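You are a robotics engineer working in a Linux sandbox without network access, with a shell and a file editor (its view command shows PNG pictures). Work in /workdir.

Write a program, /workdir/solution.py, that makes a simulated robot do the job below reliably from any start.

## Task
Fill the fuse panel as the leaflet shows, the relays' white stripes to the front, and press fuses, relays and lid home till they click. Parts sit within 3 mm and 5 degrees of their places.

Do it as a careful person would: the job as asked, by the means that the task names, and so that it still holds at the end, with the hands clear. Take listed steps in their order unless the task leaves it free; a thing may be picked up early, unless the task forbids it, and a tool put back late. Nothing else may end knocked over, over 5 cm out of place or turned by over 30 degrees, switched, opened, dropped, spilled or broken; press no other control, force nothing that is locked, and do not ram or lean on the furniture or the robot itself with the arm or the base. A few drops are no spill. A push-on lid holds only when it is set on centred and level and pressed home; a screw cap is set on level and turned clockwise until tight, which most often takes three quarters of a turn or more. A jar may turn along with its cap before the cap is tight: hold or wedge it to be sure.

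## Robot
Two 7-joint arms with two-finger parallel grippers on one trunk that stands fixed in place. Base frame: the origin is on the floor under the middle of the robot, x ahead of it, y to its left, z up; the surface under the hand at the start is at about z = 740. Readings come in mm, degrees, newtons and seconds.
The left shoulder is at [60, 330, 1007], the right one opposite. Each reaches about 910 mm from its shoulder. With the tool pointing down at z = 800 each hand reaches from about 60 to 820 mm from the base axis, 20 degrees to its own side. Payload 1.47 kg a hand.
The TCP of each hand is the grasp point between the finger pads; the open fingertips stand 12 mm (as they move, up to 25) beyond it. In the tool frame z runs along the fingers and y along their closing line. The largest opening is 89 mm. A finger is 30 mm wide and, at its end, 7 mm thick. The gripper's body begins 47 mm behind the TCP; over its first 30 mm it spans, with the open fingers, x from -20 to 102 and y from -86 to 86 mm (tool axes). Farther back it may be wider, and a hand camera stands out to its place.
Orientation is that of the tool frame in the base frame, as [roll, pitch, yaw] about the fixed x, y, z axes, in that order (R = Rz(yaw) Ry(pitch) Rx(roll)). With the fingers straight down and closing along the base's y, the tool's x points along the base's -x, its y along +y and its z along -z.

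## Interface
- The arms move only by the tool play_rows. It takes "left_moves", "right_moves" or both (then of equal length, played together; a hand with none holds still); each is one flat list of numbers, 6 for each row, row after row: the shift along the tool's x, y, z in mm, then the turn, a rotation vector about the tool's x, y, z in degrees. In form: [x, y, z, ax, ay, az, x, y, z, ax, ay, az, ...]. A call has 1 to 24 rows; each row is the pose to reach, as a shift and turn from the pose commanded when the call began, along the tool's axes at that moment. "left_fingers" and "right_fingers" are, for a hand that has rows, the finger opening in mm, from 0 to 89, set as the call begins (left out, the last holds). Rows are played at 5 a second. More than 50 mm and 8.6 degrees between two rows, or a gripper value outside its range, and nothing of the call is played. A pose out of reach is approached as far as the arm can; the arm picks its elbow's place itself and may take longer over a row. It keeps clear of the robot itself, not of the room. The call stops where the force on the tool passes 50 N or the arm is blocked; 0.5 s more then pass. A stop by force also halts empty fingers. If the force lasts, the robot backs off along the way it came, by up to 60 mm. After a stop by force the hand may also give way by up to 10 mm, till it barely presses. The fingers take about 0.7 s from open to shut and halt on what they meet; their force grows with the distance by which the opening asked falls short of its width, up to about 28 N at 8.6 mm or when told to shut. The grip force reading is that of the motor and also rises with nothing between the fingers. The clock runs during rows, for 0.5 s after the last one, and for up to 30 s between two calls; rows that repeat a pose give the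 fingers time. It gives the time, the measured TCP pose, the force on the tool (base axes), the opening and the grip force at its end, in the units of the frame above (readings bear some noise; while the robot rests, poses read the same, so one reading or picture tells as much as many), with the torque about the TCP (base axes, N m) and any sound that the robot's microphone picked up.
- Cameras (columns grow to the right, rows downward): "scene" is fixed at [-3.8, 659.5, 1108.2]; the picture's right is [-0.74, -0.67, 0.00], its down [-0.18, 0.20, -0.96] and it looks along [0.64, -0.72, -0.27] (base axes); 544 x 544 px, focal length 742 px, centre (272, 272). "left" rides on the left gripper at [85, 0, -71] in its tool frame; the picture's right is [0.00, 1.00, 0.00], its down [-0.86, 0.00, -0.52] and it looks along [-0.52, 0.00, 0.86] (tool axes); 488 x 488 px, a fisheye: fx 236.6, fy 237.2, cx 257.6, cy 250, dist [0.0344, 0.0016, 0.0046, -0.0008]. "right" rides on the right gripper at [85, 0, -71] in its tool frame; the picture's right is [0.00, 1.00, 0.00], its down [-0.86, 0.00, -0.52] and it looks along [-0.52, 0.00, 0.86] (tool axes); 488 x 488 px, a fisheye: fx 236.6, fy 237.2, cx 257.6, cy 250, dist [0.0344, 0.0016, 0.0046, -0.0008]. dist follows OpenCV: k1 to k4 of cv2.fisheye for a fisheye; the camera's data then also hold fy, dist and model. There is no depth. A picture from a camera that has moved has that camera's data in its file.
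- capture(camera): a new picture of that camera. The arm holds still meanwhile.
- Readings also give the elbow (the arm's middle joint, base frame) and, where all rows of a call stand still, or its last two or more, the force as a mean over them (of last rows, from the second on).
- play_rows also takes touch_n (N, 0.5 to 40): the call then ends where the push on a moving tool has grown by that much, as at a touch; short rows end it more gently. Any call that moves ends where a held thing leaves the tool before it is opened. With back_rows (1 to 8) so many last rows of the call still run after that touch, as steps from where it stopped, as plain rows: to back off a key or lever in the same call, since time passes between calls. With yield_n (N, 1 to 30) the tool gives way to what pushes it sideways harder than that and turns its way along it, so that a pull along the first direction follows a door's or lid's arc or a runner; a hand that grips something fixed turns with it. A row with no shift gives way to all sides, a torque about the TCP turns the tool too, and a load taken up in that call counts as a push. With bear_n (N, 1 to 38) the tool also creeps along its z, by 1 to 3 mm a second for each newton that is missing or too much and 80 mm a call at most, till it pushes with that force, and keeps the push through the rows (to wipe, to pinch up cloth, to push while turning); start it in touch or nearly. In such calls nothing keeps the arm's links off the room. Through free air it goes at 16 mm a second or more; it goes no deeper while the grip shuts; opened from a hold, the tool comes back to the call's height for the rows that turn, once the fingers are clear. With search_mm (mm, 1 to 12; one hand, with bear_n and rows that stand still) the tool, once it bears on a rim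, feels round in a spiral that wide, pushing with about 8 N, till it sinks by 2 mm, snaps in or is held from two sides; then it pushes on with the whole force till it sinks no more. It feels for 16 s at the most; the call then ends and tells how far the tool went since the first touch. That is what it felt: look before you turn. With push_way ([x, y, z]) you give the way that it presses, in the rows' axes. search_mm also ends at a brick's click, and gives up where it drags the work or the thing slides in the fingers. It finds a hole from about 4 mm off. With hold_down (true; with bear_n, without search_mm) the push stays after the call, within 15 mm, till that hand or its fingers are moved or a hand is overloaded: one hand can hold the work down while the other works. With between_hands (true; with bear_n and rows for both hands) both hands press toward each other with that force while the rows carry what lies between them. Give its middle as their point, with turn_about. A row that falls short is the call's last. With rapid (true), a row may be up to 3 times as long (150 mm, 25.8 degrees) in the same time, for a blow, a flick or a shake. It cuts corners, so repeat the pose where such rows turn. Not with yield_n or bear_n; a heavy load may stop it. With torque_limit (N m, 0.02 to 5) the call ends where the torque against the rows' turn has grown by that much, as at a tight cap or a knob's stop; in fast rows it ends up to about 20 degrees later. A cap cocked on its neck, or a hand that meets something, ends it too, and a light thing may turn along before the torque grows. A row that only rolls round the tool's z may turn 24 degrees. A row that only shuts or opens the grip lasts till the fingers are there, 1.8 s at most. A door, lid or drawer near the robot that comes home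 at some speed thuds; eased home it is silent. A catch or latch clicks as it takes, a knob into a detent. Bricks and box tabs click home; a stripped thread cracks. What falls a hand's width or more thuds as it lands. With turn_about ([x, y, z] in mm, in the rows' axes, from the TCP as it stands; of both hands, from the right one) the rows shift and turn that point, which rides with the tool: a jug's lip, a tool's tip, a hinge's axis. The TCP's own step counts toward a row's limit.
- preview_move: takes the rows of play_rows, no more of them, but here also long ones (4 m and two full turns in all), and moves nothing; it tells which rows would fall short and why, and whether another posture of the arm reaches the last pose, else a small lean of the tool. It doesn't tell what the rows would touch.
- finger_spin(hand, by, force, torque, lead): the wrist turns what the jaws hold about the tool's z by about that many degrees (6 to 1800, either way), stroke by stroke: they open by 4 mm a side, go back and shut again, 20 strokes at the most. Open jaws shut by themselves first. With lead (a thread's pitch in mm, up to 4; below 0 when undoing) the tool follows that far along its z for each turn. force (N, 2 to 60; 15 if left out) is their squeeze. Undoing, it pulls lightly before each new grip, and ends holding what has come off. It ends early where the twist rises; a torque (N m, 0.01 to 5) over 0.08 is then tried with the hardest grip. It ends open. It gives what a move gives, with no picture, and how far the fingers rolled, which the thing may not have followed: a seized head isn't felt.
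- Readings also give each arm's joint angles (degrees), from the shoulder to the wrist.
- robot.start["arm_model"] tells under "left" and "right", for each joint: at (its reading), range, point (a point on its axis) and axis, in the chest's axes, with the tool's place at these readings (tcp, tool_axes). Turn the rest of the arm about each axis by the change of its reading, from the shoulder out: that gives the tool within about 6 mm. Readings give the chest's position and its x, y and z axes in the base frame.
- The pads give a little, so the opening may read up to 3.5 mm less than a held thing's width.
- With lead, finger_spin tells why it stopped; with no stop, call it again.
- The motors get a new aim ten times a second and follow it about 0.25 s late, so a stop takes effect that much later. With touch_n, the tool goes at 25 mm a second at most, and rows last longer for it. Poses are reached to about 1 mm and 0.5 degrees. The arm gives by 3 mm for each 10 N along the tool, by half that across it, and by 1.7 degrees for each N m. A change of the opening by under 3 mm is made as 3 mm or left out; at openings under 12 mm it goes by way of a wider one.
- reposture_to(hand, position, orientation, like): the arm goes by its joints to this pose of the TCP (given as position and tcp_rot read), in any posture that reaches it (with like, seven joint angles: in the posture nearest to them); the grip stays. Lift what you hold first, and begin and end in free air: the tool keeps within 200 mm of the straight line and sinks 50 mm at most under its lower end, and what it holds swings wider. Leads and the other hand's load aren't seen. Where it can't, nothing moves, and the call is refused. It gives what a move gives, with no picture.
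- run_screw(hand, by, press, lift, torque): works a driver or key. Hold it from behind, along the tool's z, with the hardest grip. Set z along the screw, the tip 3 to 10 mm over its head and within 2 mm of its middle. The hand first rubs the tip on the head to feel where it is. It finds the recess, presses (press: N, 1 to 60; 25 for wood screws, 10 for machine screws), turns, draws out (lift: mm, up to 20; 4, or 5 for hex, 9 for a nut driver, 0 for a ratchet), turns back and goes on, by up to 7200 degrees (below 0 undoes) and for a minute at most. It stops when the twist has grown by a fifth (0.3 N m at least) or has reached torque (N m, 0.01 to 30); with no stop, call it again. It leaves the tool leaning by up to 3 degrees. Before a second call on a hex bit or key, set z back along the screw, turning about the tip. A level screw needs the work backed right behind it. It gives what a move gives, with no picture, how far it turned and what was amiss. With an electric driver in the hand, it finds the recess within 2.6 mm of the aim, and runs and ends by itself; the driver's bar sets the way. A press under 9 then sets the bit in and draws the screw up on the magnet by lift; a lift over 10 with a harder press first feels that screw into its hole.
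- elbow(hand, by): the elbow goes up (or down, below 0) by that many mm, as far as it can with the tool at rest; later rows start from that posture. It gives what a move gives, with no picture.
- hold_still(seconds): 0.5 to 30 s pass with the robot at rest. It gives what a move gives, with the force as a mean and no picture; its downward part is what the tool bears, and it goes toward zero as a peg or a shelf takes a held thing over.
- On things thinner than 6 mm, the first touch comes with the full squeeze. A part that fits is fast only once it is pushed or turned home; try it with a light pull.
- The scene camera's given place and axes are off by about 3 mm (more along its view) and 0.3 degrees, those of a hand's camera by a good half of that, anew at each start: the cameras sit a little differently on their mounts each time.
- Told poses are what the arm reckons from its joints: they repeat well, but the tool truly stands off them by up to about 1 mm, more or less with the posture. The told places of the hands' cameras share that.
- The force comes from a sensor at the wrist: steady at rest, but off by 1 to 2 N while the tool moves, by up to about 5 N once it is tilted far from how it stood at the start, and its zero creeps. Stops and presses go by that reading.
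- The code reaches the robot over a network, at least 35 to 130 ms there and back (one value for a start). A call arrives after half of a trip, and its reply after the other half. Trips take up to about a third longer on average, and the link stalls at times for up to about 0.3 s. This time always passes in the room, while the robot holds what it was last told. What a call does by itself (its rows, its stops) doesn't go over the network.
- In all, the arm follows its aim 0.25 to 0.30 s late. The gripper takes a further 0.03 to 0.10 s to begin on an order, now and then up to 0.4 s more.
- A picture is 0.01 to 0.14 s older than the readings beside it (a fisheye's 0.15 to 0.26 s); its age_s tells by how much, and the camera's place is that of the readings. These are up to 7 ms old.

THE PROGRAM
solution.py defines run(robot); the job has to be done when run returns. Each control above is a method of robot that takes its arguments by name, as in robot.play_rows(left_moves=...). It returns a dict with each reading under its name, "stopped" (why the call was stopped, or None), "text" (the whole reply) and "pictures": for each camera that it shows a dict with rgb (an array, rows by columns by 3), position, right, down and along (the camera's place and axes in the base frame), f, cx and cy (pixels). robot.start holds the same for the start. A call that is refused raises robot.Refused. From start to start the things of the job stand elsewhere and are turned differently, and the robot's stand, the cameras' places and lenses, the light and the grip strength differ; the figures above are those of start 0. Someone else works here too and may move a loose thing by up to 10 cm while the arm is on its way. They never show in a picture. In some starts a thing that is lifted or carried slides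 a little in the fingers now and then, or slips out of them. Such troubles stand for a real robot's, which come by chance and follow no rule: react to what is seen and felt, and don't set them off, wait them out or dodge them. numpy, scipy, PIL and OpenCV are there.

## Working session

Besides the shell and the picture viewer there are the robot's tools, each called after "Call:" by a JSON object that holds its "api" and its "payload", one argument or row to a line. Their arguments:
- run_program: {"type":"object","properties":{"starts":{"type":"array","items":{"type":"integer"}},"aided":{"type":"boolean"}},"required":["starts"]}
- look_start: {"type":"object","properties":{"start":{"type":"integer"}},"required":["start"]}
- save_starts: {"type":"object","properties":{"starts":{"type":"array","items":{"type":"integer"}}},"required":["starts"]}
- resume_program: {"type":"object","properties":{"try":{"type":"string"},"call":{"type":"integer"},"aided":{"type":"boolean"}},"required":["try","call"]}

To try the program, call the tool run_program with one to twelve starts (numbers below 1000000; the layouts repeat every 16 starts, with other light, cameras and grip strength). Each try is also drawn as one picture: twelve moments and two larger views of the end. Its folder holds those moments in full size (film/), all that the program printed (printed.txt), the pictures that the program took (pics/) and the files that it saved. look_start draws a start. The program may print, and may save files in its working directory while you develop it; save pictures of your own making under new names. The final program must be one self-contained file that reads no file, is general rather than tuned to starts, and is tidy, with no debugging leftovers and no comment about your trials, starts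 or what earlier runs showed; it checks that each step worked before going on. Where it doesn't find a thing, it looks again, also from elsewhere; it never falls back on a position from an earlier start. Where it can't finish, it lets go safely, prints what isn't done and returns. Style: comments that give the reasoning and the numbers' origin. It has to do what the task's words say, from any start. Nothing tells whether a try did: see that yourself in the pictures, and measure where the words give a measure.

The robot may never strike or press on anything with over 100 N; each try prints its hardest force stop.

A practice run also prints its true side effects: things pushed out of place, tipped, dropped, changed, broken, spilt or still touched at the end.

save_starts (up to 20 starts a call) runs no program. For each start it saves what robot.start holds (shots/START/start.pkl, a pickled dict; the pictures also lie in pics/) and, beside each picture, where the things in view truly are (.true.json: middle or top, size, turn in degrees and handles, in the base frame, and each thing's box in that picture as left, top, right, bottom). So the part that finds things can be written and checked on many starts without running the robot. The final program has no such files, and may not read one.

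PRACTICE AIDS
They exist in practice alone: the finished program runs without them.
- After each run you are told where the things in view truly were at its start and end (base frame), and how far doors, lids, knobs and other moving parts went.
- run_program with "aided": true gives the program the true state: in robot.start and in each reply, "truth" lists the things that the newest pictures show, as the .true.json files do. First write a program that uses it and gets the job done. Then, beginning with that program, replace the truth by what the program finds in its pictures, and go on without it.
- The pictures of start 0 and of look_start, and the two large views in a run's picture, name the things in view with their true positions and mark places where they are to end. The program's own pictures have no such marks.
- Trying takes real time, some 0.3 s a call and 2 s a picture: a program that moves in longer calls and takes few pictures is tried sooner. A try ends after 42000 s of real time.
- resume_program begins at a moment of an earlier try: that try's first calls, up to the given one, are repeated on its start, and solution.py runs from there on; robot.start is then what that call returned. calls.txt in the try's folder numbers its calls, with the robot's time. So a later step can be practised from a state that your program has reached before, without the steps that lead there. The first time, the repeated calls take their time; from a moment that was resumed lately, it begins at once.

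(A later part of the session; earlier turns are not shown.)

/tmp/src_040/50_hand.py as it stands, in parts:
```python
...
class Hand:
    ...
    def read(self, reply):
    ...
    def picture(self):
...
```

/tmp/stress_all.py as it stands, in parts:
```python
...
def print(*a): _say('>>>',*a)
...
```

Call:
{"api": "run_program", "payload": {
  "starts": [342,338,336,341,345,349],
  "aided": true
}}

```text
start 342: the program crashed; ended at 861 s after 613 calls; force stops 0; side effects: none; picture: runs/041_start342/film.png
truly, at the start (base frame, mm): grey relay middle [500.0, -255.0, 759.0], turned -96.0 degrees; black relay middle [547.0, -418.0, 759.0], turned -121.0 degrees; green relay middle [422.0, -202.0, 759.0], turned -57.0 degrees; green maxi fuse middle [797.0, 173.0, 764.0], turned -105.0 degrees; blue maxi fuse middle [812.0, 231.0, 764.0], turned -105.0 degrees; red blade fuse middle [593.0, 216.0, 757.0], turned -59.0 degrees; orange blade fuse middle [579.0, 154.0, 757.0], turned -59.0 degrees; yellow blade fuse middle [640.0, 137.0, 757.0], turned -59.0 degrees; blue blade fuse middle [532.0, 233.0, 757.0], turned -59.0 degrees; blue blade fuse middle [617.0, 176.0, 757.0], turned -59.0 degrees; white blade fuse middle [602.0, 114.0, 757.0], turned -59.0 degrees; red blade fuse middle [555.0, 193.0, 757.0], turned -59.0 degrees; yellow blade fuse middle [570.0, 255.0, 757.0], turned -59.0 degrees; panel lid middle [714.0, -343.0, 772.0], turned -95.0 degrees; long fuse holder middle [586.0, 185.0, 747.0], turned -59.0 degrees
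truly, at the end (base frame, mm): grey relay middle [670.0, -14.0, 784.0], turned -90.0 degrees; black relay middle [670.0, -80.0, 784.0], turned -90.0 degrees; green relay middle [670.0, -146.0, 784.0], turned -90.0 degrees; green maxi fuse middle [628.0, -155.0, 781.0], turned -90.0 degrees; blue maxi fuse middle [601.0, -155.0, 781.0], turned -90.0 degrees; red blade fuse middle [593.0, 216.0, 757.0], turned -59.0 degrees; orange blade fuse middle [579.0, 154.0, 757.0], turned -59.0 degrees; yellow blade fuse middle [640.0, 137.0, 757.0], turned -59.0 degrees; blue blade fuse middle [532.0, 233.0, 757.0], turned -59.0 degrees; blue blade fuse middle [617.0, 176.0, 757.0], turned -59.0 degrees; white blade fuse middle [602.0, 114.0, 757.0], turned -59.0 degrees; red blade fuse middle [555.0, 193.0, 757.0], turned -59.0 degrees; yellow blade fuse middle [570.0, 255.0, 757.0], turned -59.0 degrees; panel lid middle [442.0, -63.0, 773.0], turned -95.0 degrees
budget spent

start 338: the program crashed; ended at 1305 s after 909 calls; force stops 0; side effects: none; picture: runs/041_start338/film.png
truly, at the start (base frame, mm): grey relay middle [470.0, -318.0, 759.0], turned -123.0 degrees; black relay middle [479.0, -491.0, 754.0], turned -87.0 degrees; green relay middle [489.0, -405.0, 759.0], turned -125.0 degrees; green maxi fuse middle [799.0, 34.0, 764.0], turned -61.0 degrees; blue maxi fuse middle [770.0, 86.0, 764.0], turned -61.0 degrees; red blade fuse middle [540.0, 35.0, 757.0], turned -118.0 degrees; orange blade fuse middle [480.0, 15.0, 757.0], turned -118.0 degrees; yellow blade fuse middle [497.0, -46.0, 757.0], turned -118.0 degrees; blue blade fuse middle [523.0, 97.0, 757.0], turned -118.0 degrees; blue blade fuse middle [518.0, -5.0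, 757.0], turned -118.0 degrees; white blade fuse middle [458.0, -25.0, 757.0], turned -118.0 degrees; red blade fuse middle [501.0, 56.0, 757.0], turned -118.0 degrees; yellow blade fuse middle [562.0, 76.0, 757.0], turned -118.0 degrees; panel lid middle [658.0, -505.0, 772.0], turned -98.0 degrees; long fuse holder middle [510.0, 25.0, 747.0], turned -118.0 degrees; leaflet middle [941.0, -258.0, 873.0], turned -74.0 degrees
truly, at the end (base frame, mm): grey relay middle [670.0, -114.0, 784.0], turned -90.0 degrees; black relay middle [670.0, -180.0, 784.0], turned -90.0 degrees; green relay middle [670.0, -246.0, 784.0], turned -90.0 degrees; green maxi fuse middle [628.0, -255.0, 781.0], turned -90.0 degrees; blue maxi fuse middle [601.0, -255.0, 780.0], turned -90.0 degrees; red blade fuse middle [540.0, 35.0, 757.0], turned -118.0 degrees; orange blade fuse middle [480.0, 15.0, 757.0], turned -118.0 degrees; blue blade fuse middle [523.0, 97.0, 757.0], turned -118.0 degrees; blue blade fuse middle [518.0, -5.0, 757.0], turned -118.0 degrees; white blade fuse middle [459.0, -22.0, 757.0], turned -118.0 degrees; red blade fuse middle [501.0, 56.0, 757.0], turned -118.0 degrees; yellow blade fuse middle [562.0, 76.0, 757.0], turned -118.0 degrees; panel lid middle [459.0, -133.0, 774.0], turned -104.0 degrees; long fuse holder middle [510.0, 25.0, 747.0], turned -118.0 degrees
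budget spent

start 336: the program ran to its end; ended at 809 s after 592 calls; force stops 0; side effects: none; picture: runs/041_start336/film.png
truly, at the start (base frame, mm): grey relay middle [468.0, -312.0, 759.0], turned -98.0 degrees; black relay middle [576.0, -398.0, 754.0], turned 116.0 degrees; green relay middle [446.0, -157.0, 759.0], turned -120.0 degrees; green maxi fuse middle [696.0, 168.0, 764.0], turned -122.0 degrees; blue maxi fuse middle [728.0, 219.0, 764.0], turned -122.0 degrees; red blade fuse middle [567.0, 234.0, 757.0], turned -82.0 degrees; orange blade fuse middle [529.0, 182.0, 757.0], turned -82.0 degrees; yellow blade fuse middle [579.0, 143.0, 757.0], turned -82.0 degrees; blue blade fuse middle [517.0, 273.0, 757.0], turned -82.0 degrees; blue blade fuse middle [573.0, 188.0, 757.0], turned -82.0 degrees; white blade fuse middle [536.0, 137.0, 757.0], turned -82.0 degrees; red blade fuse middle [523.0, 228.0, 757.0], turned -82.0 degrees; yellow blade fuse middle [560.0, 279.0, 757.0], turned -82.0 degrees; panel lid middle [714.0, -313.0, 772.0], turned -92.0 degrees; long fuse holder middle [548.0, 208.0, 747.0], turned -82.0 degrees; short fuse holder middle [712.0, 194.0, 750.0], turned -122.0 degrees
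truly, at the end (base frame, mm): grey relay middle [670.0, 36.0, 784.0], turned -90.0 degrees; black relay middle [670.0, -30.0, 784.0], turned -90.0 degrees; green relay middle [670.0, -96.0, 784.0], turned -90.0 degrees; green maxi fuse middle [628.0, -105.0, 781.0], turned -90.0 degrees; blue maxi fuse middle [601.0, -105.0, 781.0], turned -90.0 degrees; red blade fuse middle [567.0, 234.0, 757.0], turned -82.0 degrees; orange blade fuse middle [529.0, 182.0, 757.0], turned -82.0 degrees; yellow blade fuse middle [579.0, 143.0, 757.0], turned -82.0 degrees; blue blade fuse middle [517.0, 273.0, 757.0], turned -82.0 degrees; blue blade fuse middle [573.0, 188.0, 757.0], turned -82.0 degrees; white blade fuse middle [536.0, 137.0, 757.0], turned -82.0 degrees; red blade fuse middle [523.0, 228.0, 757.0], turned -82.0 degrees; yellow blade fuse middle [560.0, 279.0, 757.0], turned -82.0 degrees; panel lid middle [640.0, -30.0, 796.0], turned -90.0 degrees

start 341: the program ran to its end; ended at 811 s after 612 calls; force stops 0; side effects: none; picture: runs/041_start341/film.png
truly, at the start (base frame, mm): grey relay middle [531.0, -202.0, 759.0], turned -85.0 degrees; black relay middle [650.0, -267.0, 754.0], turned -148.0 degrees; green relay middle [608.0, -202.0, 759.0], turned -89.0 degrees; green maxi fuse middle [818.0, 151.0, 764.0], turned -99.0 degrees; blue maxi fuse middle [828.0, 211.0, 764.0], turned -99.0 degrees; red blade fuse middle [635.0, 230.0, 757.0], turned -75.0 degrees; orange blade fuse middle [605.0, 174.0, 757.0], turned -75.0 degrees; yellow blade fuse middle [659.0, 141.0, 757.0], turned -75.0 degrees; blue blade fuse middle [580.0, 263.0, 757.0], turned -75.0 degrees; blue blade fuse middle [647.0, 186.0, 757.0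], turned -75.0 degrees; white blade fuse middle [617.0, 130.0, 757.0], turned -75.0 degrees; red blade fuse middle [593.0, 219.0, 757.0], turned -75.0 degrees; yellow blade fuse middle [623.0, 275.0, 757.0], turned -75.0 degrees; panel lid middle [784.0, -288.0, 772.0], turned -72.0 degrees; long fuse holder middle [620.0, 202.0, 747.0], turned -75.0 degrees
truly, at the end (base frame, mm): grey relay middle [720.0, 36.0, 784.0], turned -90.0 degrees; black relay middle [720.0, -30.0, 784.0], turned -90.0 degrees; green relay middle [720.0, -96.0, 784.0], turned -90.0 degrees; green maxi fuse middle [678.0, -105.0, 781.0], turned -90.0 degrees; blue maxi fuse middle [651.0, -105.0, 781.0], turned -90.0 degrees; red blade fuse middle [635.0, 230.0, 757.0], turned -75.0 degrees; orange blade fuse middle [605.0, 174.0, 757.0], turned -75.0 degrees; yellow blade fuse middle [659.0, 141.0, 757.0], turned -75.0 degrees; blue blade fuse middle [580.0, 263.0, 757.0], turned -75.0 degrees; blue blade fuse middle [647.0, 186.0, 757.0], turned -75.0 degrees; white blade fuse middle [617.0, 130.0, 757.0], turned -75.0 degrees; red blade fuse middle [593.0, 219.0, 757.0], turned -75.0 degrees; yellow blade fuse middle [623.0, 275.0, 757.0], turned -75.0 degrees; panel lid middle [690.0, -30.0, 796.0], turned -90.0 degrees

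start 345: the program crashed; ended at 1196 s after 810 calls; force stops 0; side effects: none; picture: runs/041_start345/film.png
truly, at the start (base frame, mm): grey relay middle [523.0, -346.0, 754.0], turned 27.0 degrees; black relay middle [608.0, -476.0, 754.0], turned -123.0 degrees; green relay middle [637.0, -342.0, 754.0], turned 85.0 degrees; green maxi fuse middle [742.0, 162.0, 764.0], turned -89.0 degrees; blue maxi fuse middle [740.0, 222.0, 764.0], turned -89.0 degrees; red blade fuse middle [647.0, 152.0, 757.0], turned -121.0 degrees; orange blade fuse middle [585.0, 135.0, 757.0], turned -121.0 degrees; yellow blade fuse middle [599.0, 73.0, 757.0], turned -121.0 degrees; blue blade fuse middle [633.0, 214.0, 757.0], turned -121.0 degrees; blue blade fuse middle [623.0, 112.0, 757.0], turned -121.0 degrees; white blade fuse middle [562.0, 96.0, 757.0], turned -121.0 degrees; red blade fuse middle [609.0, 175.0, 757.0], turned -121.0 degrees; yellow blade fuse middle [671.0, 191.0, 757.0], turned -121.0 degrees; panel lid middle [768.0, -441.0, 772.0], turned -106.0 degrees; long fuse holder middle [616.0, 143.0, 747.0], turned -121.0 degrees; short fuse holder middle [741.0, 192.0, 750.0], turned -89.0 degrees
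truly, at the end (base frame, mm): grey relay middle [720.0, -64.0, 784.0], turned -90.0 degrees; black relay middle [720.0, -130.0, 784.0], turned -90.0 degrees; green relay middle [720.0, -196.0, 784.0], turned -90.0 degrees; green maxi fuse middle [678.0, -205.0, 780.0], turned -90.0 degrees; blue maxi fuse middle [651.0, -205.0, 781.0], turned -90.0 degrees; red blade fuse middle [647.0, 152.0, 757.0], turned -121.0 degrees; orange blade fuse middle [585.0, 135.0, 757.0], turned -121.0 degrees; yellow blade fuse middle [599.0, 73.0, 757.0], turned -121.0 degrees; blue blade fuse middle [633.0, 214.0, 757.0], turned -121.0 degrees; blue blade fuse middle [623.0, 112.0, 757.0], turned -121.0 degrees; white blade fuse middle [562.0, 96.0, 757.0], turned -121.0 degrees; red blade fuse middle [609.0, 175.0, 757.0], turned -121.0 degrees; yellow blade fuse middle [671.0, 191.0, 757.0], turned -121.0 degrees; panel lid middle [439.0, -146.0, 773.0], turned -81.0 degrees; long fuse holder middle [616.0, 143.0, 747.0], turned -121.0 degrees
budget spent

start 349: the program ran to its end; ended at 844 s after 633 calls; force stops 0; side effects: none; picture: runs/041_start349/film.png
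truly, at the start (base frame, mm): grey relay middle [533.0, -329.0, 759.0], turned -71.0 degrees; black relay middle [408.0, -395.0, 759.0], turned -118.0 degrees; green relay middle [481.0, -193.0, 754.0], turned -115.0 degrees; green maxi fuse middle [729.0, 169.0, 764.0], turned -63.0 degrees; blue maxi fuse middle [702.0, 223.0, 764.0], turned -63.0 degrees; red blade fuse middle [595.0, 189.0, 757.0], turned -97.0 degrees; orange blade fuse middle [546.0, 149.0, 757.0], turned -97.0 degrees; yellow blade fuse middle [584.0, 98.0, 757.0], turned -97.0 degrees; blue blade fuse middle [557.0, 240.0, 757.0], turned -97.0 degrees; blue blade fuse middle [589.0, 144.0, 757.0], turned -97.0 degrees; white blade fuse middle [540.0, 104.0, 757.0], turned -97.0 degrees; red blade fuse middle [551.0, 195.0, 757.0], turned -97.0 degrees; yellow blade fuse middle [601.0, 235.0, 757.0], turned -97.0 degrees; panel lid middle [761.0, -362.0, 772.0], turned -34.0 degrees; long fuse holder middle [570.0, 169.0, 747.0], turned -97.0 degrees; short fuse holder middle [716.0, 196.0, 750.0], turned -63.0 degrees
truly, at the end (base frame, mm): grey relay middle [670.0, -14.0, 784.0], turned -90.0 degrees; black relay middle [670.0, -80.0, 784.0], turned -90.0 degrees; green relay middle [670.0, -146.0, 784.0], turned -90.0 degrees; green maxi fuse middle [628.0, -155.0, 780.0], turned -90.0 degrees; blue maxi fuse middle [601.0, -155.0, 781.0], turned -90.0 degrees; red blade fuse middle [595.0, 189.0, 757.0], turned -97.0 degrees; orange blade fuse middle [546.0, 149.0, 757.0], turned -97.0 degrees; yellow blade fuse middle [584.0, 98.0, 757.0], turned -97.0 degrees; blue blade fuse middle [557.0, 240.0, 757.0], turned -97.0 degrees; blue blade fuse middle [589.0, 144.0, 757.0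], turned -97.0 degrees; white blade fuse middle [540.0, 104.0, 757.0], turned -97.0 degrees; red blade fuse middle [551.0, 195.0, 757.0], turned -97.0 degrees; yellow blade fuse middle [601.0, 235.0, 757.0], turned -97.0 degrees; panel lid middle [640.0, -80.0, 796.0], turned -90.0 degrees
```

```bash
cd /workdir; for s in 342 338 345; do echo "## $s"; sed -n '/===== lid/,$p' runs/041_start$s/trace.txt | cut -c1-190 | head -34; done
```

```text
## 342
[353 460s] ===== lid dark 0 0
[364 476s] examine [45, 46, 47] 700 -380 (1.2 1.2) sure 1.00 at 715.1 -343.3 772.1 yaw -95 tilt 0 | err 1.1 -0.3 0.1 yaw -95.0 tilt 0
[371 488s] picked #48 right lean 10 head -5 (1.1) w 70.0 at 714.6 -343.3 772.2 yaw -95 tilt 0 | err 0.6 -0.3 -26.8 yaw -95.0 tilt 0 q -4 36 3 91 -4 43 6
[377 500s] >>> dark lid: DROP approach
[377 500s]   lost at 541 -40 847 right 
[389 516s] examine [49, 50, 51] 556 -55 (1.5 1.2) sure 1.00 at 534.9 -55.2 796.8 yaw -91 tilt 29 | err 0.9 -0.2 -0.2 yaw -91.0 tilt 29
[396 528s] picked #52 right lean 39 head -2 (1.0) w 70.0 at 535.3 -56.0 797.4 yaw -91 tilt 29 | err 1.3 -1.0 -28.6 yaw -91.0 tilt 29 q 9 12 25 132 -84 25 108
[402 538s] >>> dark lid: DROP approach
[402 538s]   lost at 605 -66 848 right 
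[413 554s] examine [53, 54, 55] 630 -91 (0.9 0.7) sure 0.00 at 639.9 -85.9 770.8 yaw -89 tilt 0 | err 197.9 -22.9 -2.2 yaw -95.0 tilt 161
[422 564s] examine [56, 57, 58] 440 -1 (1.5 1.4) sure 1.00 at 436.0 -61.4 789.6 yaw -95 tilt 20 | err -6.0 1.6 16.6 yaw -95.0 tilt 161
[428 575s] >>> dark lid: the fingers shut to 0.0 mm
[441 593s] examine [60, 61, 62] 434 -67 (1.6 1.6) sure 1.00 at 436.3 -60.9 789.8 yaw -95 tilt 20 | err -5.7 2.1 16.8 yaw -95.0 tilt 161
[447 604s] >>> dark lid: the fingers shut to 0.0 mm
[460 621s] examine [64, 65, 66] 435 -66 (1.6 1.6) sure 1.00 at 436.2 -61.8 789.6 yaw -95 tilt 20 | err -5.8 1.2 16.6 yaw -95.0 tilt 161
[466 632s] >>> dark lid: the fingers shut to 0.0 mm
[479 650s] examine [68, 69, 70] 435 -67 (1.6 1.6) sure 1.00 at 436.4 -61.7 789.6 yaw -95 tilt 20 | err -5.6 1.3 16.6 yaw -95.0 tilt 161
[485 661s] >>> dark lid: the fingers shut to 0.0 mm
[501 683s] examine [72, 73, 74] 435 -67 (1.6 1.6) sure 1.00 at 436.1 -61.8 789.6 yaw -95 tilt 21 | err -5.9 1.2 16.6 yaw -95.0 tilt 161
[510 702s] >>> dark lid: the fingers shut to 0.0 mm
[523 720s] examine [76, 77, 78] 434 -67 (1.6 1.6) sure 1.00 at 436.2 -61.9 789.7 yaw -95 tilt 20 | err -5.8 1.1 16.7 yaw -95.0 tilt 161
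[523 720s] >>> dark lid: no hand can take it to its place
[534 737s] examine [79, 80, 81] 434 -67 (1.6 1.6) sure 1.00 at 436.2 -61.5 789.8 yaw -95 tilt 21 | err -5.8 1.5 16.8 yaw -95.0 tilt 161
[540 748s] >>> dark lid: the fingers shut to 0.0 mm
[552 764s] examine [83, 84, 85] 435 -67 (1.6 1.6) sure 1.00 at 436.2 -62.3 789.4 yaw -95 tilt 20 | err -5.8 0.7 16.4 yaw -95.0 tilt 161
[558 775s] >>> dark lid: the fingers shut to 0.0 mm
[571 793s] examine [87, 88, 89] 435 -67 (1.6 1.6) sure 1.00 at 436.1 -61.8 789.7 yaw -95 tilt 21 | err -5.9 1.2 16.7 yaw -95.0 tilt 161
[577 804s] >>> dark lid: the fingers shut to 0.0 mm
[589 820s] examine [91, 92, 93] 434 -67 (1.6 1.6) sure 1.00 at 436.3 -61.5 789.5 yaw -95 tilt 20 | err -5.7 1.5 16.5 yaw -95.0 tilt 161
[595 832s] >>> dark lid: the fingers shut to 0.0 mm
[611 854s] examine [95, 96, 97] 435 -67 (1.6 1.6) sure 1.00 at 436.2 -62.0 789.5 yaw -95 tilt 21 | err -5.8 1.0 16.5 yaw -95.0 tilt 161
[614 861s] )
    ~~~~~~~~~^^^^^^^^^^^^^^^^^^^^^^^^^^^^^^^^^^^^^^^^^^^^^^^
  File "solution.py", line 1731, in g
## 338
[649 942s] ===== lid dark 0 0
[658 951s] examine [98, 99, 100] 650 -520 (1.4 1.4) sure 1.00 at 657.7 -504.4 771.8 yaw -98 tilt 0 | err -0.3 0.6 -0.2 yaw -98.0 tilt 0
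[665 964s] >>> dark lid: it slipped out of the fingers
[665 964s]   lost at 657 -505 790 right stopped in row 6 (right hand): the held thing left the tool; the commanded pose is now the measured one
[677 978s] examine [102, 103, 104] 652 -520 (1.4 1.4) sure 1.00 at 657.2 -504.1 771.8 yaw -98 tilt 0 | err -0.8 -0.1 -0.2 yaw -98.0 tilt 0
[684 991s] picked #105 right lean 10 head -8 (1.2) w 69.9 at 657.2 -504.1 772.3 yaw -98 tilt 0 | err 0.2 0.9 -27.7 yaw -98.0 tilt 0 q 3 32 -22 100 20 41 -22
[690 1004s] >>> dark lid: DROP approach
[690 1004s]   lost at 600 -148 849 right 
[701 1018s] examine [106, 107, 108] 585 -163 (1.6 1.1) sure 1.00 at 578.0 -167.9 798.7 yaw -100 tilt 32 | err -1.0 1.1 -0.3 yaw -100.0 tilt 32
[708 1031s] picked #109 right lean 42 head -9 (1.4) w 69.9 at 578.8 -167.3 799.0 yaw -100 tilt 32 | err 0.8 0.7 -28.0 yaw -100.0 tilt 32 q 64 13 -46 134 -86 12 113
[714 1041s] >>> dark lid: DROP approach
[714 1041s]   lost at 590 -140 848 right 
[730 1061s] examine [111, 112, 113] 455 -75 (1.5 1.4) sure 1.00 at 456.5 -134.3 791.0 yaw -105 tilt 6 | err -2.5 -1.3 17.0 yaw -104.0 tilt 176
[736 1072s] >>> dark lid: the fingers shut to 0.0 mm
[748 1088s] examine [115, 116, 117] 452 -128 (1.5 1.5) sure 1.00 at 456.7 -134.8 790.7 yaw -105 tilt 7 | err -2.3 -1.8 16.7 yaw -104.0 tilt 176
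[759 1104s] >>> dark lid: the fingers shut to 0.0 mm
[771 1119s] examine [120, 121, 122] 452 -129 (1.5 1.5) sure 1.00 at 456.6 -135.0 791.5 yaw -105 tilt 6 | err -2.4 -2.0 17.5 yaw -104.0 tilt 176
[777 1130s] >>> dark lid: the fingers shut to 0.0 mm
[790 1147s] examine [124, 125, 126] 452 -129 (1.5 1.5) sure 0.84 at 458.7 -127.2 794.9 yaw -106 tilt 0 | err -0.3 5.8 20.9 yaw -104.0 tilt 176
[790 1147s] survey 1
[861 1234s] examine [145, 146, 147] 462 -129 (1.4 1.4) sure 1.00 at 456.5 -135.9 790.6 yaw -105 tilt 7 | err -2.5 -2.9 16.6 yaw -104.0 tilt 176
[867 1245s] >>> dark lid: the fingers shut to 0.0 mm
[880 1261s] examine [149, 150, 151] 462 -120 (1.4 1.4) sure 1.00 at 456.5 -135.6 790.3 yaw -105 tilt 7 | err -2.5 -2.6 16.3 yaw -104.0 tilt 176
[880 1261s] >>> dark lid: no hand can take it to its place
[891 1277s] examine [152, 153, 154] 452 -129 (1.5 1.5) sure 1.00 at 456.4 -135.6 790.2 yaw -106 tilt 7 | err -2.6 -2.6 16.2 yaw -104.0 tilt 176
[902 1294s] >>> dark lid: the fingers shut to 0.0 mm
[910 1305s] )
    ~~~~~~~~~^^^^^^^^^^^^^^^^^^^^^^^^^^^^^^^^^^^^^^^^^^^^^^^
  File "solution.py", line 1731, in g
    o=f(*a,**k)
  File "solution.py", line 980, in play
    self.call("play_rows", **options)
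    ~~~~~~~~~^^^^^^^^^^^^^^^^^^^^^^^^
  File "solution.py", line 1798, in _call2
## 345
[550 795s] ===== lid dark 0 0
[559 805s] examine [73, 74, 75] 760 -460 (1.5 1.5) sure 1.00 at 767.8 -440.5 771.9 yaw -106 tilt 0 | err -0.2 0.5 -0.1 yaw -106.0 tilt 0
[566 818s] picked #76 right lean 10 head -16 (0.9) w 70.0 at 768.0 -440.7 772.4 yaw -106 tilt 0 | err 0.0 0.3 -27.6 yaw -106.0 tilt 0 q -5 50 -5 68 3 52 6
[572 830s] >>> dark lid: DROP approach
[572 830s]   lost at 563 -131 849 right 
[583 845s] examine [77, 78, 79] 578 -126 (1.4 1.1) sure 1.00 at 566.9 -127.5 772.3 yaw -91 tilt 0 | err -0.1 0.5 0.3 yaw -91.0 tilt 0
[590 858s] picked #80 right lean 10 head -1 (1.6) w 70.0 at 567.2 -127.6 772.2 yaw -91 tilt 0 | err 0.2 0.4 -27.8 yaw -90.0 tilt 0 q 29 18 -7 119 -3 34 26
[596 868s] >>> dark lid: DROP approach
[596 868s]   lost at 609 -130 847 right 
[611 886s] examine [82, 83, 84] 674 -125 (1.0 0.8) sure 0.00 at 687.1 -139.4 770.5 yaw -89 tilt 0 | err 248.1 6.6 -2.5 yaw -81.0 tilt 161
[620 898s] examine [85, 86, 87] 434 -65 (1.6 1.5) sure 1.00 at 432.4 -146.7 790.4 yaw -81 tilt 21 | err -6.6 -0.7 17.4 yaw -81.0 tilt 161
[626 908s] >>> dark lid: the fingers shut to 0.0 mm
[639 925s] examine [89, 90, 91] 431 -161 (1.7 1.6) sure 1.00 at 432.4 -146.3 790.0 yaw -81 tilt 21 | err -6.6 -0.3 17.0 yaw -81.0 tilt 161
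[645 936s] >>> dark lid: the fingers shut to 0.0 mm
[657 951s] examine [93, 94, 95] 431 -161 (1.7 1.7) sure 1.00 at 432.4 -146.5 789.8 yaw -81 tilt 20 | err -6.6 -0.5 16.8 yaw -81.0 tilt 161
[663 962s] >>> dark lid: the fingers shut to 0.0 mm
[678 986s] examine [97, 98, 99] 431 -161 (1.6 1.6) sure 1.00 at 432.4 -146.6 790.3 yaw -81 tilt 21 | err -6.6 -0.6 17.3 yaw -81.0 tilt 161
[684 998s] >>> dark lid: the fingers shut to 0.0 mm
[697 1015s] examine [101, 102, 103] 431 -161 (1.6 1.6) sure 1.00 at 432.7 -146.6 789.6 yaw -81 tilt 20 | err -6.3 -0.6 16.6 yaw -81.0 tilt 161
[707 1036s] >>> dark lid: the fingers shut to 0.0 mm
[721 1057s] examine [105, 106, 107] 431 -161 (1.7 1.6) sure 1.00 at 432.6 -146.7 789.6 yaw -81 tilt 20 | err -6.4 -0.7 16.6 yaw -81.0 tilt 161
[730 1077s] >>> dark lid: the fingers shut to 0.0 mm
[743 1096s] examine [109, 110, 111] 431 -161 (1.6 1.6) sure 1.00 at 432.5 -146.6 789.7 yaw -81 tilt 20 | err -6.5 -0.6 16.7 yaw -81.0 tilt 161
[743 1096s] >>> dark lid: no hand can take it to its place
[754 1113s] examine [112, 113, 114] 431 -161 (1.6 1.6) sure 1.00 at 432.6 -147.3 789.6 yaw -81 tilt 20 | err -6.4 -1.3 16.6 yaw -81.0 tilt 161
[760 1124s] >>> dark lid: the fingers shut to 0.0 mm
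[773 1140s] examine [116, 117, 118] 431 -162 (1.6 1.6) sure 1.00 at 432.5 -146.5 789.5 yaw -81 tilt 20 | err -6.5 -0.5 16.5 yaw -81.0 tilt 161
[779 1151s] >>> dark lid: the fingers shut to 0.0 mm
[791 1166s] examine [120, 121, 122] 431 -161 (1.6 1.6) sure 1.00 at 432.3 -146.4 789.9 yaw -81 tilt 21 | err -6.7 -0.4 16.9 yaw -81.0 tilt 161
[797 1178s] >>> dark lid: the fingers shut to 0.0 mm
[810 1195s] examine [124, 125, 126] 431 -161 (1.6 1.6) sure 1.00 at 433.1 -146.7 789.5 yaw -81 tilt 19 | err -5.9 -0.7 16.5 yaw -81.0 tilt 161
[811 1195s] )
    ~~~~~~~~~^^^^^^^^^^^^^^^^^^^^^^^^^^^^^^^^^^^^^^^^^^^^^^^
  File "solution.py", line 1731, in g
```

```bash
cd /workdir && cp -r src /tmp/src_041
awk 'length>100{print FILENAME": "FNR": "length}' src/*.py | wc -l; awk 'length>108{print FILENAME": "FNR": "length}' src/*.py | wc -l; python3 -m pyflakes --version; python3 -m pycodestyle --version; (for t in usual odd lying neg; do python3 tools/ev.py $t | tail -8; done) > /tmp/ev_before.txt 2>&1; cat /tmp/ev_before.txt | cut -c1-200
```

```text
67
27
Still running in the background as job /tmp/bash_jobs.1000/9c318eb57dda (pid 11340).
python3.13: No module named pyflakes
python3.13: No module named pycodestyle
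```

View /workdir/start0/pics/000_scene.png

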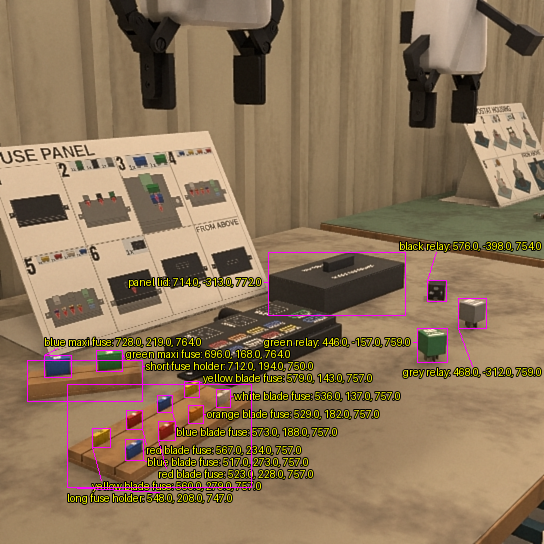

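```bash
mkdir -p /workdir/src2 && cd /workdir/src2 && cat > 10_geometry.py <<'E'
"""Fill a fuse panel as its leaflet shows, and close it with its lid.

Only the hand cameras are used. Each hand first learns from the panel's print how its camera
sits on its mount. Then the parts are fitted one by one, in the leaflet's order:

find   Patches of the part's colour are seen from three sides, and its shape is fitted to them.
right  A relay that lies, or faces the wrong way, is tipped and set down anew until it stands
       right. A fallen fuse is pivoted upright between the fingers.
pick   The hand goes in gently and looks once more, for the part may have been moved.
seat   The part is measured in the fingers, lowered by feel and pressed till it is heard to click.

After any trouble the hands are cleared and the part is sought anew.
Units are mm, degrees and newtons; places are in the base frame unless said otherwise.
"""

from collections import namedtuple
from contextlib import suppress
from itertools import product

import cv2
import numpy as np
from scipy.optimize import least_squares
from scipy.spatial.transform import Rotation

UP = np.array([0.0, 0.0, 1.0])
TABLE_Z = 740.0
CLEAR_Z = 810.0      # the lid's handle and a seated relay, the tallest things, end at 804


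class Trouble(Exception):
    """A step did not work out; the message tells what was seen or felt."""


class Hopeless(Trouble):
    """A trouble that another attempt would not mend."""


# ---------------------------------------------------------------------- geometry

def turn(vector):
    """Rotation matrix of a rotation vector."""
    return Rotation.from_rotvec(np.asarray(vector, float), degrees=True).as_matrix()


def turn_vector(matrix):
    return Rotation.from_matrix(matrix).as_rotvec(degrees=True)


def spin(degrees):
    return turn(UP * degrees)


def heading(vector):
    return np.degrees(np.arctan2(vector[1], vector[0]))


def level(degrees):
    """Level unit vector with this heading."""
    return spin(degrees)[:, 0]


def wrap(degrees, period=360.0):
    return (degrees + period / 2) % period - period / 2


def unit(vector):
    return vector / np.maximum(np.linalg.norm(vector, axis=-1, keepdims=True), 1e-9)


def distance(place, other):
    return np.linalg.norm(place - other, axis=-1)


def ramp(value, zero, one):
    """A soft threshold: 0 up to the first limit, 1 from the second on."""
    return np.clip((value - zero) / (one - zero), 0, 1)


def grid(width, depth, pitch):
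    """Points of a centred plan, row by row from its back to its front."""
    columns, rows = int(width / pitch), int(depth / pitch)
    x, y = np.meshgrid((np.arange(columns) - (columns - 1) / 2) * pitch,
                       ((rows - 1) / 2 - np.arange(rows)) * pitch)
    return np.dstack([x, y, np.zeros_like(x)])


def peaks(curves):
    """For each row: its highest index, the fraction beyond it, and whether it is a peak."""
    index = np.arange(len(curves))
    best = np.clip(curves.argmax(1), 1, curves.shape[1] - 2)
    before, top, after = (curves[index, best + step] for step in (-1, 0, 1))
    fraction = np.clip((before - after) / np.minimum(2 * (before + after) - 4 * top, -1e-6), -1, 1)
    return best, fraction, (top >= before) & (top >= after)


class Pose:
    """A frame: place p and axes R (as columns). A * B is B, given in A, in A's parent."""

    def __init__(self, p, R=np.eye(3)):
        self.p, self.R = np.array(p, float), np.array(R, float)

    def __mul__(self, other):
        return Pose(self.at(other.p), self.R @ other.R)

    def at(self, points):
        return np.asarray(points, float) @ self.R.T + self.p

    def inverse(self):
        return Pose(-self.R.T @ self.p, self.R.T)

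    def moved(self, shift, rotation=(0, 0, 0)):
        """Shifted, and turned about its own origin, both along the parent's axes."""
        return Pose(self.p + shift, turn(rotation) @ self.R)

    @property
    def yaw(self):
        return heading(self.R[:, 0])


def tool_axes(towards, lean):
    """Fingers down, leaning to point towards a heading; the camera is on that side."""
    return spin(towards) @ turn([0, -lean, 0]) @ np.diag([1.0, -1.0, -1.0])


def lean_of(axes):
    return np.degrees(np.arctan2(axes[2, 0], -axes[2, 2]))
E
cat > 20_picture.py <<'E'


# ---------------------------------------------------------------------- pictures

CAMERA = np.array([85.0, 0.0, -71.0])      # in the tool frame


def finger_length(opening):
    """How far the fingertips stand beyond the TCP: they swing on links 55 mm long."""
    return np.sqrt(55 ** 2 - (opening / 2 - 8.9) ** 2) - 30


class Picture:
    """A hand camera's picture. Its pose has the axes right, down and along."""

    def __init__(self, data, tool, opening, mount):
        self.rgb = data["rgb"].astype(np.float32)
        self.focal = np.array([data["f"], data["fy"]])
        self.centre = np.array([data["cx"], data["cy"]])
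        self.dist = data["dist"]
        self.tool = tool
        axes = np.column_stack([data["right"], data["down"], data["along"]])
        # The camera's told place is a mm off the tool's; only a rigid pair can be calibrated.
        self.told = Pose(tool.at(CAMERA), Rotation.from_matrix(axes).as_matrix())
        self.remount(mount)
        self.colours = self.bare = None          # see relate_to_table
        self.loose = 1.0                         # see discount_panel

        # Clear is 1 inside the lens's circle, but 0 on the fingers and below their knuckles.
        self.clear = np.zeros(self.rgb.shape[:2], np.float32)
        cv2.circle(self.clear, tuple(map(int, self.centre)), int(1.02 * self.focal[0]), 1, -1)
        self.clear[int(self.centre[1] + .52 * self.focal[1]):] = 0
        for side in (-1, 1):
            for thick, short in ((9, -1), (17, 16), (30, 40)):   # a finger thickens in steps
                self.hide(tool.at([(x, side * (opening / 2 + y), z)
                                   for x in (-16, 16) for y in (-.6, thick)
                                   for z in (finger_length(opening) - short, -40)]))

    def remount(self, mount):
        """Correct the told pose by the mount's error (shift and turn in tool axes)."""
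        self.pose = self.told.moved(self.tool.R @ mount[:3], self.tool.R @ mount[3:])

    def _stretch(self, angle):
        """OpenCV's fisheye model: a ray's radius in the picture for each radian off the axis."""
        k, square = self.dist, angle * angle
        return 1 + square * (k[0] + square * (k[1] + square * (k[2] + square * k[3])))

    def project(self, points):
        local = (np.asarray(points, float) - self.pose.p) @ self.pose.R
        radius = np.maximum(np.hypot(local[..., 0], local[..., 1]), 1e-9)
        angle = np.minimum(np.arctan2(radius, local[..., 2]), 1.5)
        scale = angle * self._stretch(angle) / radius
        return self.centre + self.focal * local[..., :2] * scale[..., None]

    def at_height(self, pixels, z):
        """Where the rays through these pixels come down to a height."""
        flat = (np.asarray(pixels, float) - self.centre) / self.focal
        angle = bent = np.maximum(np.linalg.norm(flat, axis=-1, keepdims=True), 1e-9)
        for _ in range(6):
            angle = bent / self._stretch(angle)
        rays = np.concatenate([flat * np.sin(angle) / bent, np.cos(angle)], -1) @ self.pose.R.T
        return self.pose.p + rays * (z - self.pose.p[2]) / np.minimum(rays[..., 2:], -1e-3)

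    def sample(self, pixels, image=None):
        """Values of the picture (or of an image like it) at fractional pixels."""
        image, how = (self.rgb, cv2.INTER_CUBIC) if image is None else (image, cv2.INTER_LINEAR)
        flat = pixels.reshape(-1, 2).astype(np.float32)
        count = len(flat)
        # remap takes no more than 32767 rows, so fold the list.
        table = np.vstack([flat, np.zeros((256 - count % 256, 2), np.float32)]).reshape(-1, 256, 2)
        values = cv2.remap(image, table, None, how).reshape((-1,) + image.shape[2:])[:count]
        return values.reshape(pixels.shape[:-1] + image.shape[2:])

    def at(self, points, image=None):
        """The same, where points of the room show."""
        return self.sample(self.project(points), image)

    def plan(self, frame, width, depth, pitch, image=None):
        """The xy plane of a frame as seen from above: x to the right, y up."""
        return self.at(frame.at(grid(width, depth, pitch)), image)

    def silhouette(self, corners):
        """The pixels that a convex thing covers. The lens bends its edges, so add their middles."""
        pixels = self.project((corners[:, None] + corners) / 2).reshape(-1, 2)
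        mask = np.zeros(self.clear.shape, np.uint8)
        return cv2.fillConvexPoly(mask, cv2.convexHull(pixels.round().astype(np.int32)), 1) > 0

    def hide(self, corners):
        """Mark what lies behind a convex thing as telling nothing."""
        self.clear[self.silhouette(corners)] = 0

    def finger_column(self):
        """The column of the middle of the shut fingers' ends, which are a dark bar 12 mm wide."""
        pixels = self.project(self.tool.at([[(15, y, finger_length(0) - z) for z in range(1, 7)]
                                            for y in np.linspace(-9, 9, 91)]))
        slope = np.gradient(self.sample(pixels)[..., 1].mean(1))
        return pixels[[slope[:35].argmin(), 56 + slope[56:].argmax()], :, 0].mean()
E
cat > 30_panel.py <<'E'


# ---------------------------------------------------------------------- the panel
# Panel and parts have x to the right, y to the back and z up. The panel's origin is
# the middle of its top. All sizes were measured in rectified close-up pictures.

PANEL_Z = 776.0
LEAFLET_BEHIND = 140.0     # from this far behind the panel's middle, the leaflet leans back
LEAFLET_HALF = 340.0       # and it ends within this to either side

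# The leaflet's steps 2 to 5, in its order: kind, colour, and the socket's x and y.
# The panel's print bears the same colours, and it is found by them.
SOCKETS = (
    [("relay", colour, x, 30.3) for colour, x in (("grey", -66), ("black", 0), ("green", 66))]
    + [("maxi", "green", 75, -11.5), ("maxi", "blue", 75, -38.5)]
    + [("blade", colour, x, y)
       for y, colours in ((-11.5, ("red", "orange", "yellow", "blue")),
                          (-38.5, ("blue", "white", "red", "yellow")))
       for x, colour in zip((-83, -49, -15, 19), colours)])

# The frame printed round a socket: half width, half depth, and the line's thickness.
# It is white round a relay and has the fuse's colour round a fuse.
FRAMES = {"blade": (11.45, 3.9, 2.2), "maxi": (16.65, 5.9, 2.4), "relay": (16.3, 16.2, 1.3)}
INKS = {"red": (200, 50, 45), "orange": (230, 140, 50), "yellow": (235, 205, 50),
        "blue": (55, 100, 190), "green": (50, 160, 70), "white": (235, 235, 235)}
# Mixes of R, G and B in which a frame stands out but the white text beside it doesn't.
INK_MIXES = {"red": (1, -.7, -.3), "orange": (.8, 0, -1), "yellow": (.3, .5, -1),
             "blue": (-.8, 0, 1), "green": (-.8, 1, -.2), "white": (.3, .4, .3)}


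def search_panel(picture):
    """Match a drawing of the panel's top against the table; gives a score and a pose."""
    def features(rgb):
        red, green, blue = np.moveaxis(rgb, -1, 0)
        mixes = [red - green, .35 * (red + green) - .7 * blue, .1 * (red + green + blue)]
        return cv2.GaussianBlur(np.dstack(mixes), (0, 0), 1)

    x, y, _ = np.moveaxis(grid(208, 108, .5), -1, 0)
    drawing = np.full(x.shape + (3,), 50, np.float32)
    for kind, colour, sx, sy in SOCKETS:
        width, depth, line = FRAMES[kind]
        on_frame = abs(np.maximum(abs(x - sx) - width, abs(y - sy) - depth)) < line / 2
        drawing[on_frame] = INKS["white" if kind == "relay" else colour]
        if kind != "relay":                      # the caption, as a grey bar
            drawing[(abs(x - sx) < 13) & (abs(y - sy + depth + 5) < 2.2)] = 140
    drawing = features(cv2.resize(drawing, None, fx=.25, fy=.25, interpolation=cv2.INTER_AREA))

    found = []
    for yaw in range(-130, -49, 4):              # its front faces the robot, more or less
        area = Pose([650, -60, PANEL_Z], spin(yaw))
        plan = features(picture.plan(area, 900, 560, 2))
        plan[::2, ::2] += 2                      # else a blank area may match by rounding errors
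        match = cv2.matchTemplate(plan, drawing, cv2.TM_CCOEFF_NORMED)
        _, score, _, spot = cv2.minMaxLoc(match)
        shift = (np.array(spot) - (np.array(match.shape[::-1]) - 1) / 2) * [2, -2]
        found.append((score, area * Pose([*shift, 0])))
    return max(found, key=lambda entry: entry[0])


def frame_pieces():
    """Short pieces of the printed frames: middles, normals, colour mixes, thicknesses."""
    pieces = []
    for kind, colour, x, y in SOCKETS:
        width, depth, line = FRAMES[kind]
        mix = INK_MIXES["white" if kind == "relay" else colour]
        for side in range(4):
            normal, along = level(90 * side), level(90 * side + 90)
            out, half = (depth, width) if side % 2 else (width, depth)
            count = max(1, int(half // 4))
            for offset in 6 * (np.arange(count) - (count - 1) / 2):
                pieces.append(([x, y, 0] + out * normal + offset * along, normal, mix, line))
    return [np.array(column) for column in zip(*pieces)]


def fit_panel(picture, pose):
    """The panel's pose as this picture has it, from a guess good to 4 mm; or None.

    The middle of a printed line is not shifted by blur, so the fit is good to about
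    a tenth of a pixel. Hidden pieces show no line and drop out; a fifth has to remain.
    """
    middles, normals, mixes, lines = frame_pieces()
    along, index = np.cross(UP, normals), np.arange(len(middles))
    taps = np.linspace(-2.4, 2.4, 25) / (lines[:, None] / 2)     # 0.2 mm apart
    ridge = (1 - taps ** 2) * np.exp(-taps ** 2 / 2)
    ridge = unit(ridge - ridge.mean(1, keepdims=True))
    for reach in (5, 2, 1.2):
        across = np.arange(-reach - 2.4, reach + 2.41, .2)
        points = (middles[:, None, None] + across[:, None, None] * normals[:, None, None]
                  + np.linspace(-2, 2, 5)[:, None] * along[:, None, None])
        profiles = np.einsum("ntsc,nc->nt", picture.at(pose.at(points)), mixes)
        windows = np.lib.stride_tricks.sliding_window_view(profiles / 5, 25, 1)
        response = np.einsum("ntk,nk->nt", windows, ridge)
        best, fraction, peaked = peaks(response)
        strength = response[index, best]
        # A line is well above the grain, and its profile correlates with the ridge by 0.7.
        good = peaked & (strength > 25) & (strength > .7 * 5 * windows[index, best].std(1))
        if good.sum() < 25:
            return None
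        seen = (middles + (across[12 + best] + .2 * fraction)[:, None] * normals)[good]
        pixels = picture.project(pose.at(seen))
        way = unit(picture.project(pose.at(seen + along[good])) - pixels)[:, ::-1] * [-1, 1]

        def misfit(change):
            tried = pose.moved(change[:3], change[3:])
            off = ((picture.project(tried.at(middles[good])) - pixels) * way).sum(1)
            return np.append(off, 10 * tried.R[:2, 2])           # the panel lies about level

        fit = least_squares(misfit, np.zeros(6), loss="cauchy", f_scale=.15 * reach)
        pose = pose.moved(fit.x[:3], fit.x[3:])
    return pose if (abs(fit.fun) < .3).sum() >= 22 else None
E
cat > 40_colour.py <<'E'


# ---------------------------------------------------------------------- colours
# Colours are taken as log(R/G), log(B/G) and log(G), less those of the table in the same
# picture. That takes out the light, the camera's cast and its exposure.

NEUTRAL = np.array([-.07, .14])            # where white, grey and black plastic lie
# Hue about the neutral point and its tolerance (degrees); least saturation. The table has
# a saturation of 0.16 and the holders' wood 0.36, both at the hue of orange.
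HUES = {"red": (0, 30, .25), "blue": (122, 42, .17), "green": (-147, 38, .2),
        "yellow": (-90, 13, .45), "orange": (-63, 13, .57)}


def log_colours(rgb):
    red, green, blue = np.moveaxis(np.log(np.maximum(rgb, 0) + 6), -1, 0)    # 6 damps the grain
    return np.stack([red - green, blue - green, green], -1)


def relate_to_table(picture, known):
    """Give a picture its colours and its bare table; returns the table's own colour.

    That is the median of what lies in the table's place and is like the known colour, if any.
    Stains and shadows change the table's lightness a lot, but hardly its tint.
    """
    colours = log_colours(cv2.GaussianBlur(picture.rgb, (0, 0), .6))
    points = Pose([580, 0, TABLE_Z], spin(-90)).at(grid(1200, 440, 8))
    seen = picture.at(points, colours)[picture.at(points, picture.clear) > .99]
    if known is not None:
        seen = seen[(abs(seen - known) < [.06, .08, .6]).all(1)]
    table = np.median(seen, 0) if len(seen) > 50 else known
    picture.colours = (colours - table).astype(np.float32)
    bare = (abs(picture.colours - [0, -.01, 0]) < [.07, .08, .6]).all(-1)
    picture.bare = cv2.medianBlur(bare.astype(np.float32), 3) * picture.clear
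    return table


def likeness(picture, colour):
    """For each pixel, from 0 to 1, how like a part of this colour it is; NaN where hidden."""
    tint = picture.colours[..., :2] - NEUTRAL
    light = picture.colours[..., 2]
    saturation = np.linalg.norm(tint, axis=-1)
    if colour in HUES:
        hue, tolerance, least = HUES[colour]
        off = abs(wrap(np.degrees(np.arctan2(tint[..., 1], tint[..., 0])) - hue))
        like = (ramp(saturation, least - .08, least + .08)
                * ramp(off, 1.25 * tolerance, .75 * tolerance))
    elif colour == "shaded":     # between the fingers, even white is just a darker table
        like = ramp(light, -.1, -.45)
    else:
        # The table's coolness is -0.21, its shadows' less; a grey side's -0.15, a top's 0.
        coolness, plain = tint[..., 1] - tint[..., 0], ramp(saturation, .32, .22)
        cool, dark = ramp(coolness, -.2, -.12), ramp(light, -.7, -1)
        if colour == "white":
            like = plain * ramp(coolness, -.18, -.1) * ramp(light, -.4, -.1)
        elif colour == "dark":
            like = np.maximum(plain * cool, dark)
        else:                    # under glare, black is as light as grey; see shows_colour
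            like = plain * np.maximum(cool, dark)
    if colour != "dark":         # the lid makes the panel look no different where it covers it
        like = like * picture.loose
    return np.where(picture.clear > .5, like, np.nan).astype(np.float32)
E
cd /workdir; python3 -c "
exec(open('src2/10_geometry.py').read()); exec(open('src2/30_panel.py').read()); print(len(frame_pieces()[0]))"; cat /tmp/ev_before.txt
```

```text
116
32 103 blue maxi sure 1.00 pn [-228.   39.   -6.] tilt 0 true 0 764.0 err [-2.8 -2.8  0. ] 
bad 1 of 60 203s
33 207 orange blade sure 1.00 pn [-245.  -74.  -16.] tilt 0 true 180 764.0 err [-0.1  0.4 -7.7] 
34 207 orange blade sure 0.00 pn [ -53. -122.  -29.] tilt 0 true 180 750.0 err [-0.   0.8 -6.5] 
[(0.8, array([  0., -15.])), (0.49, array([31., 97.]))]
[(0.91, array([-2., -2.])), (0.13, array([  31., -121.])), (0.12, array([ -29., -101.]))]
39 201 black relay sure 1.00 pn [ -1. -32.  21.] tilt 0 true 0 795.0 err [ 2.  -0.5 -4.1] 
[(0.73, array([  2., -20.])), (0.53, array([-22., 121.])), (0.13, array([ -66., -121.]))]
[(0.8, array([-2.,  0.])), (0.17, array([ 7., 75.])), (0.16, array([ -51., -112.])), (0.13, array([-90., 147.]))]
bad 5 of 42 167s
bad 0 of 60 214s
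```

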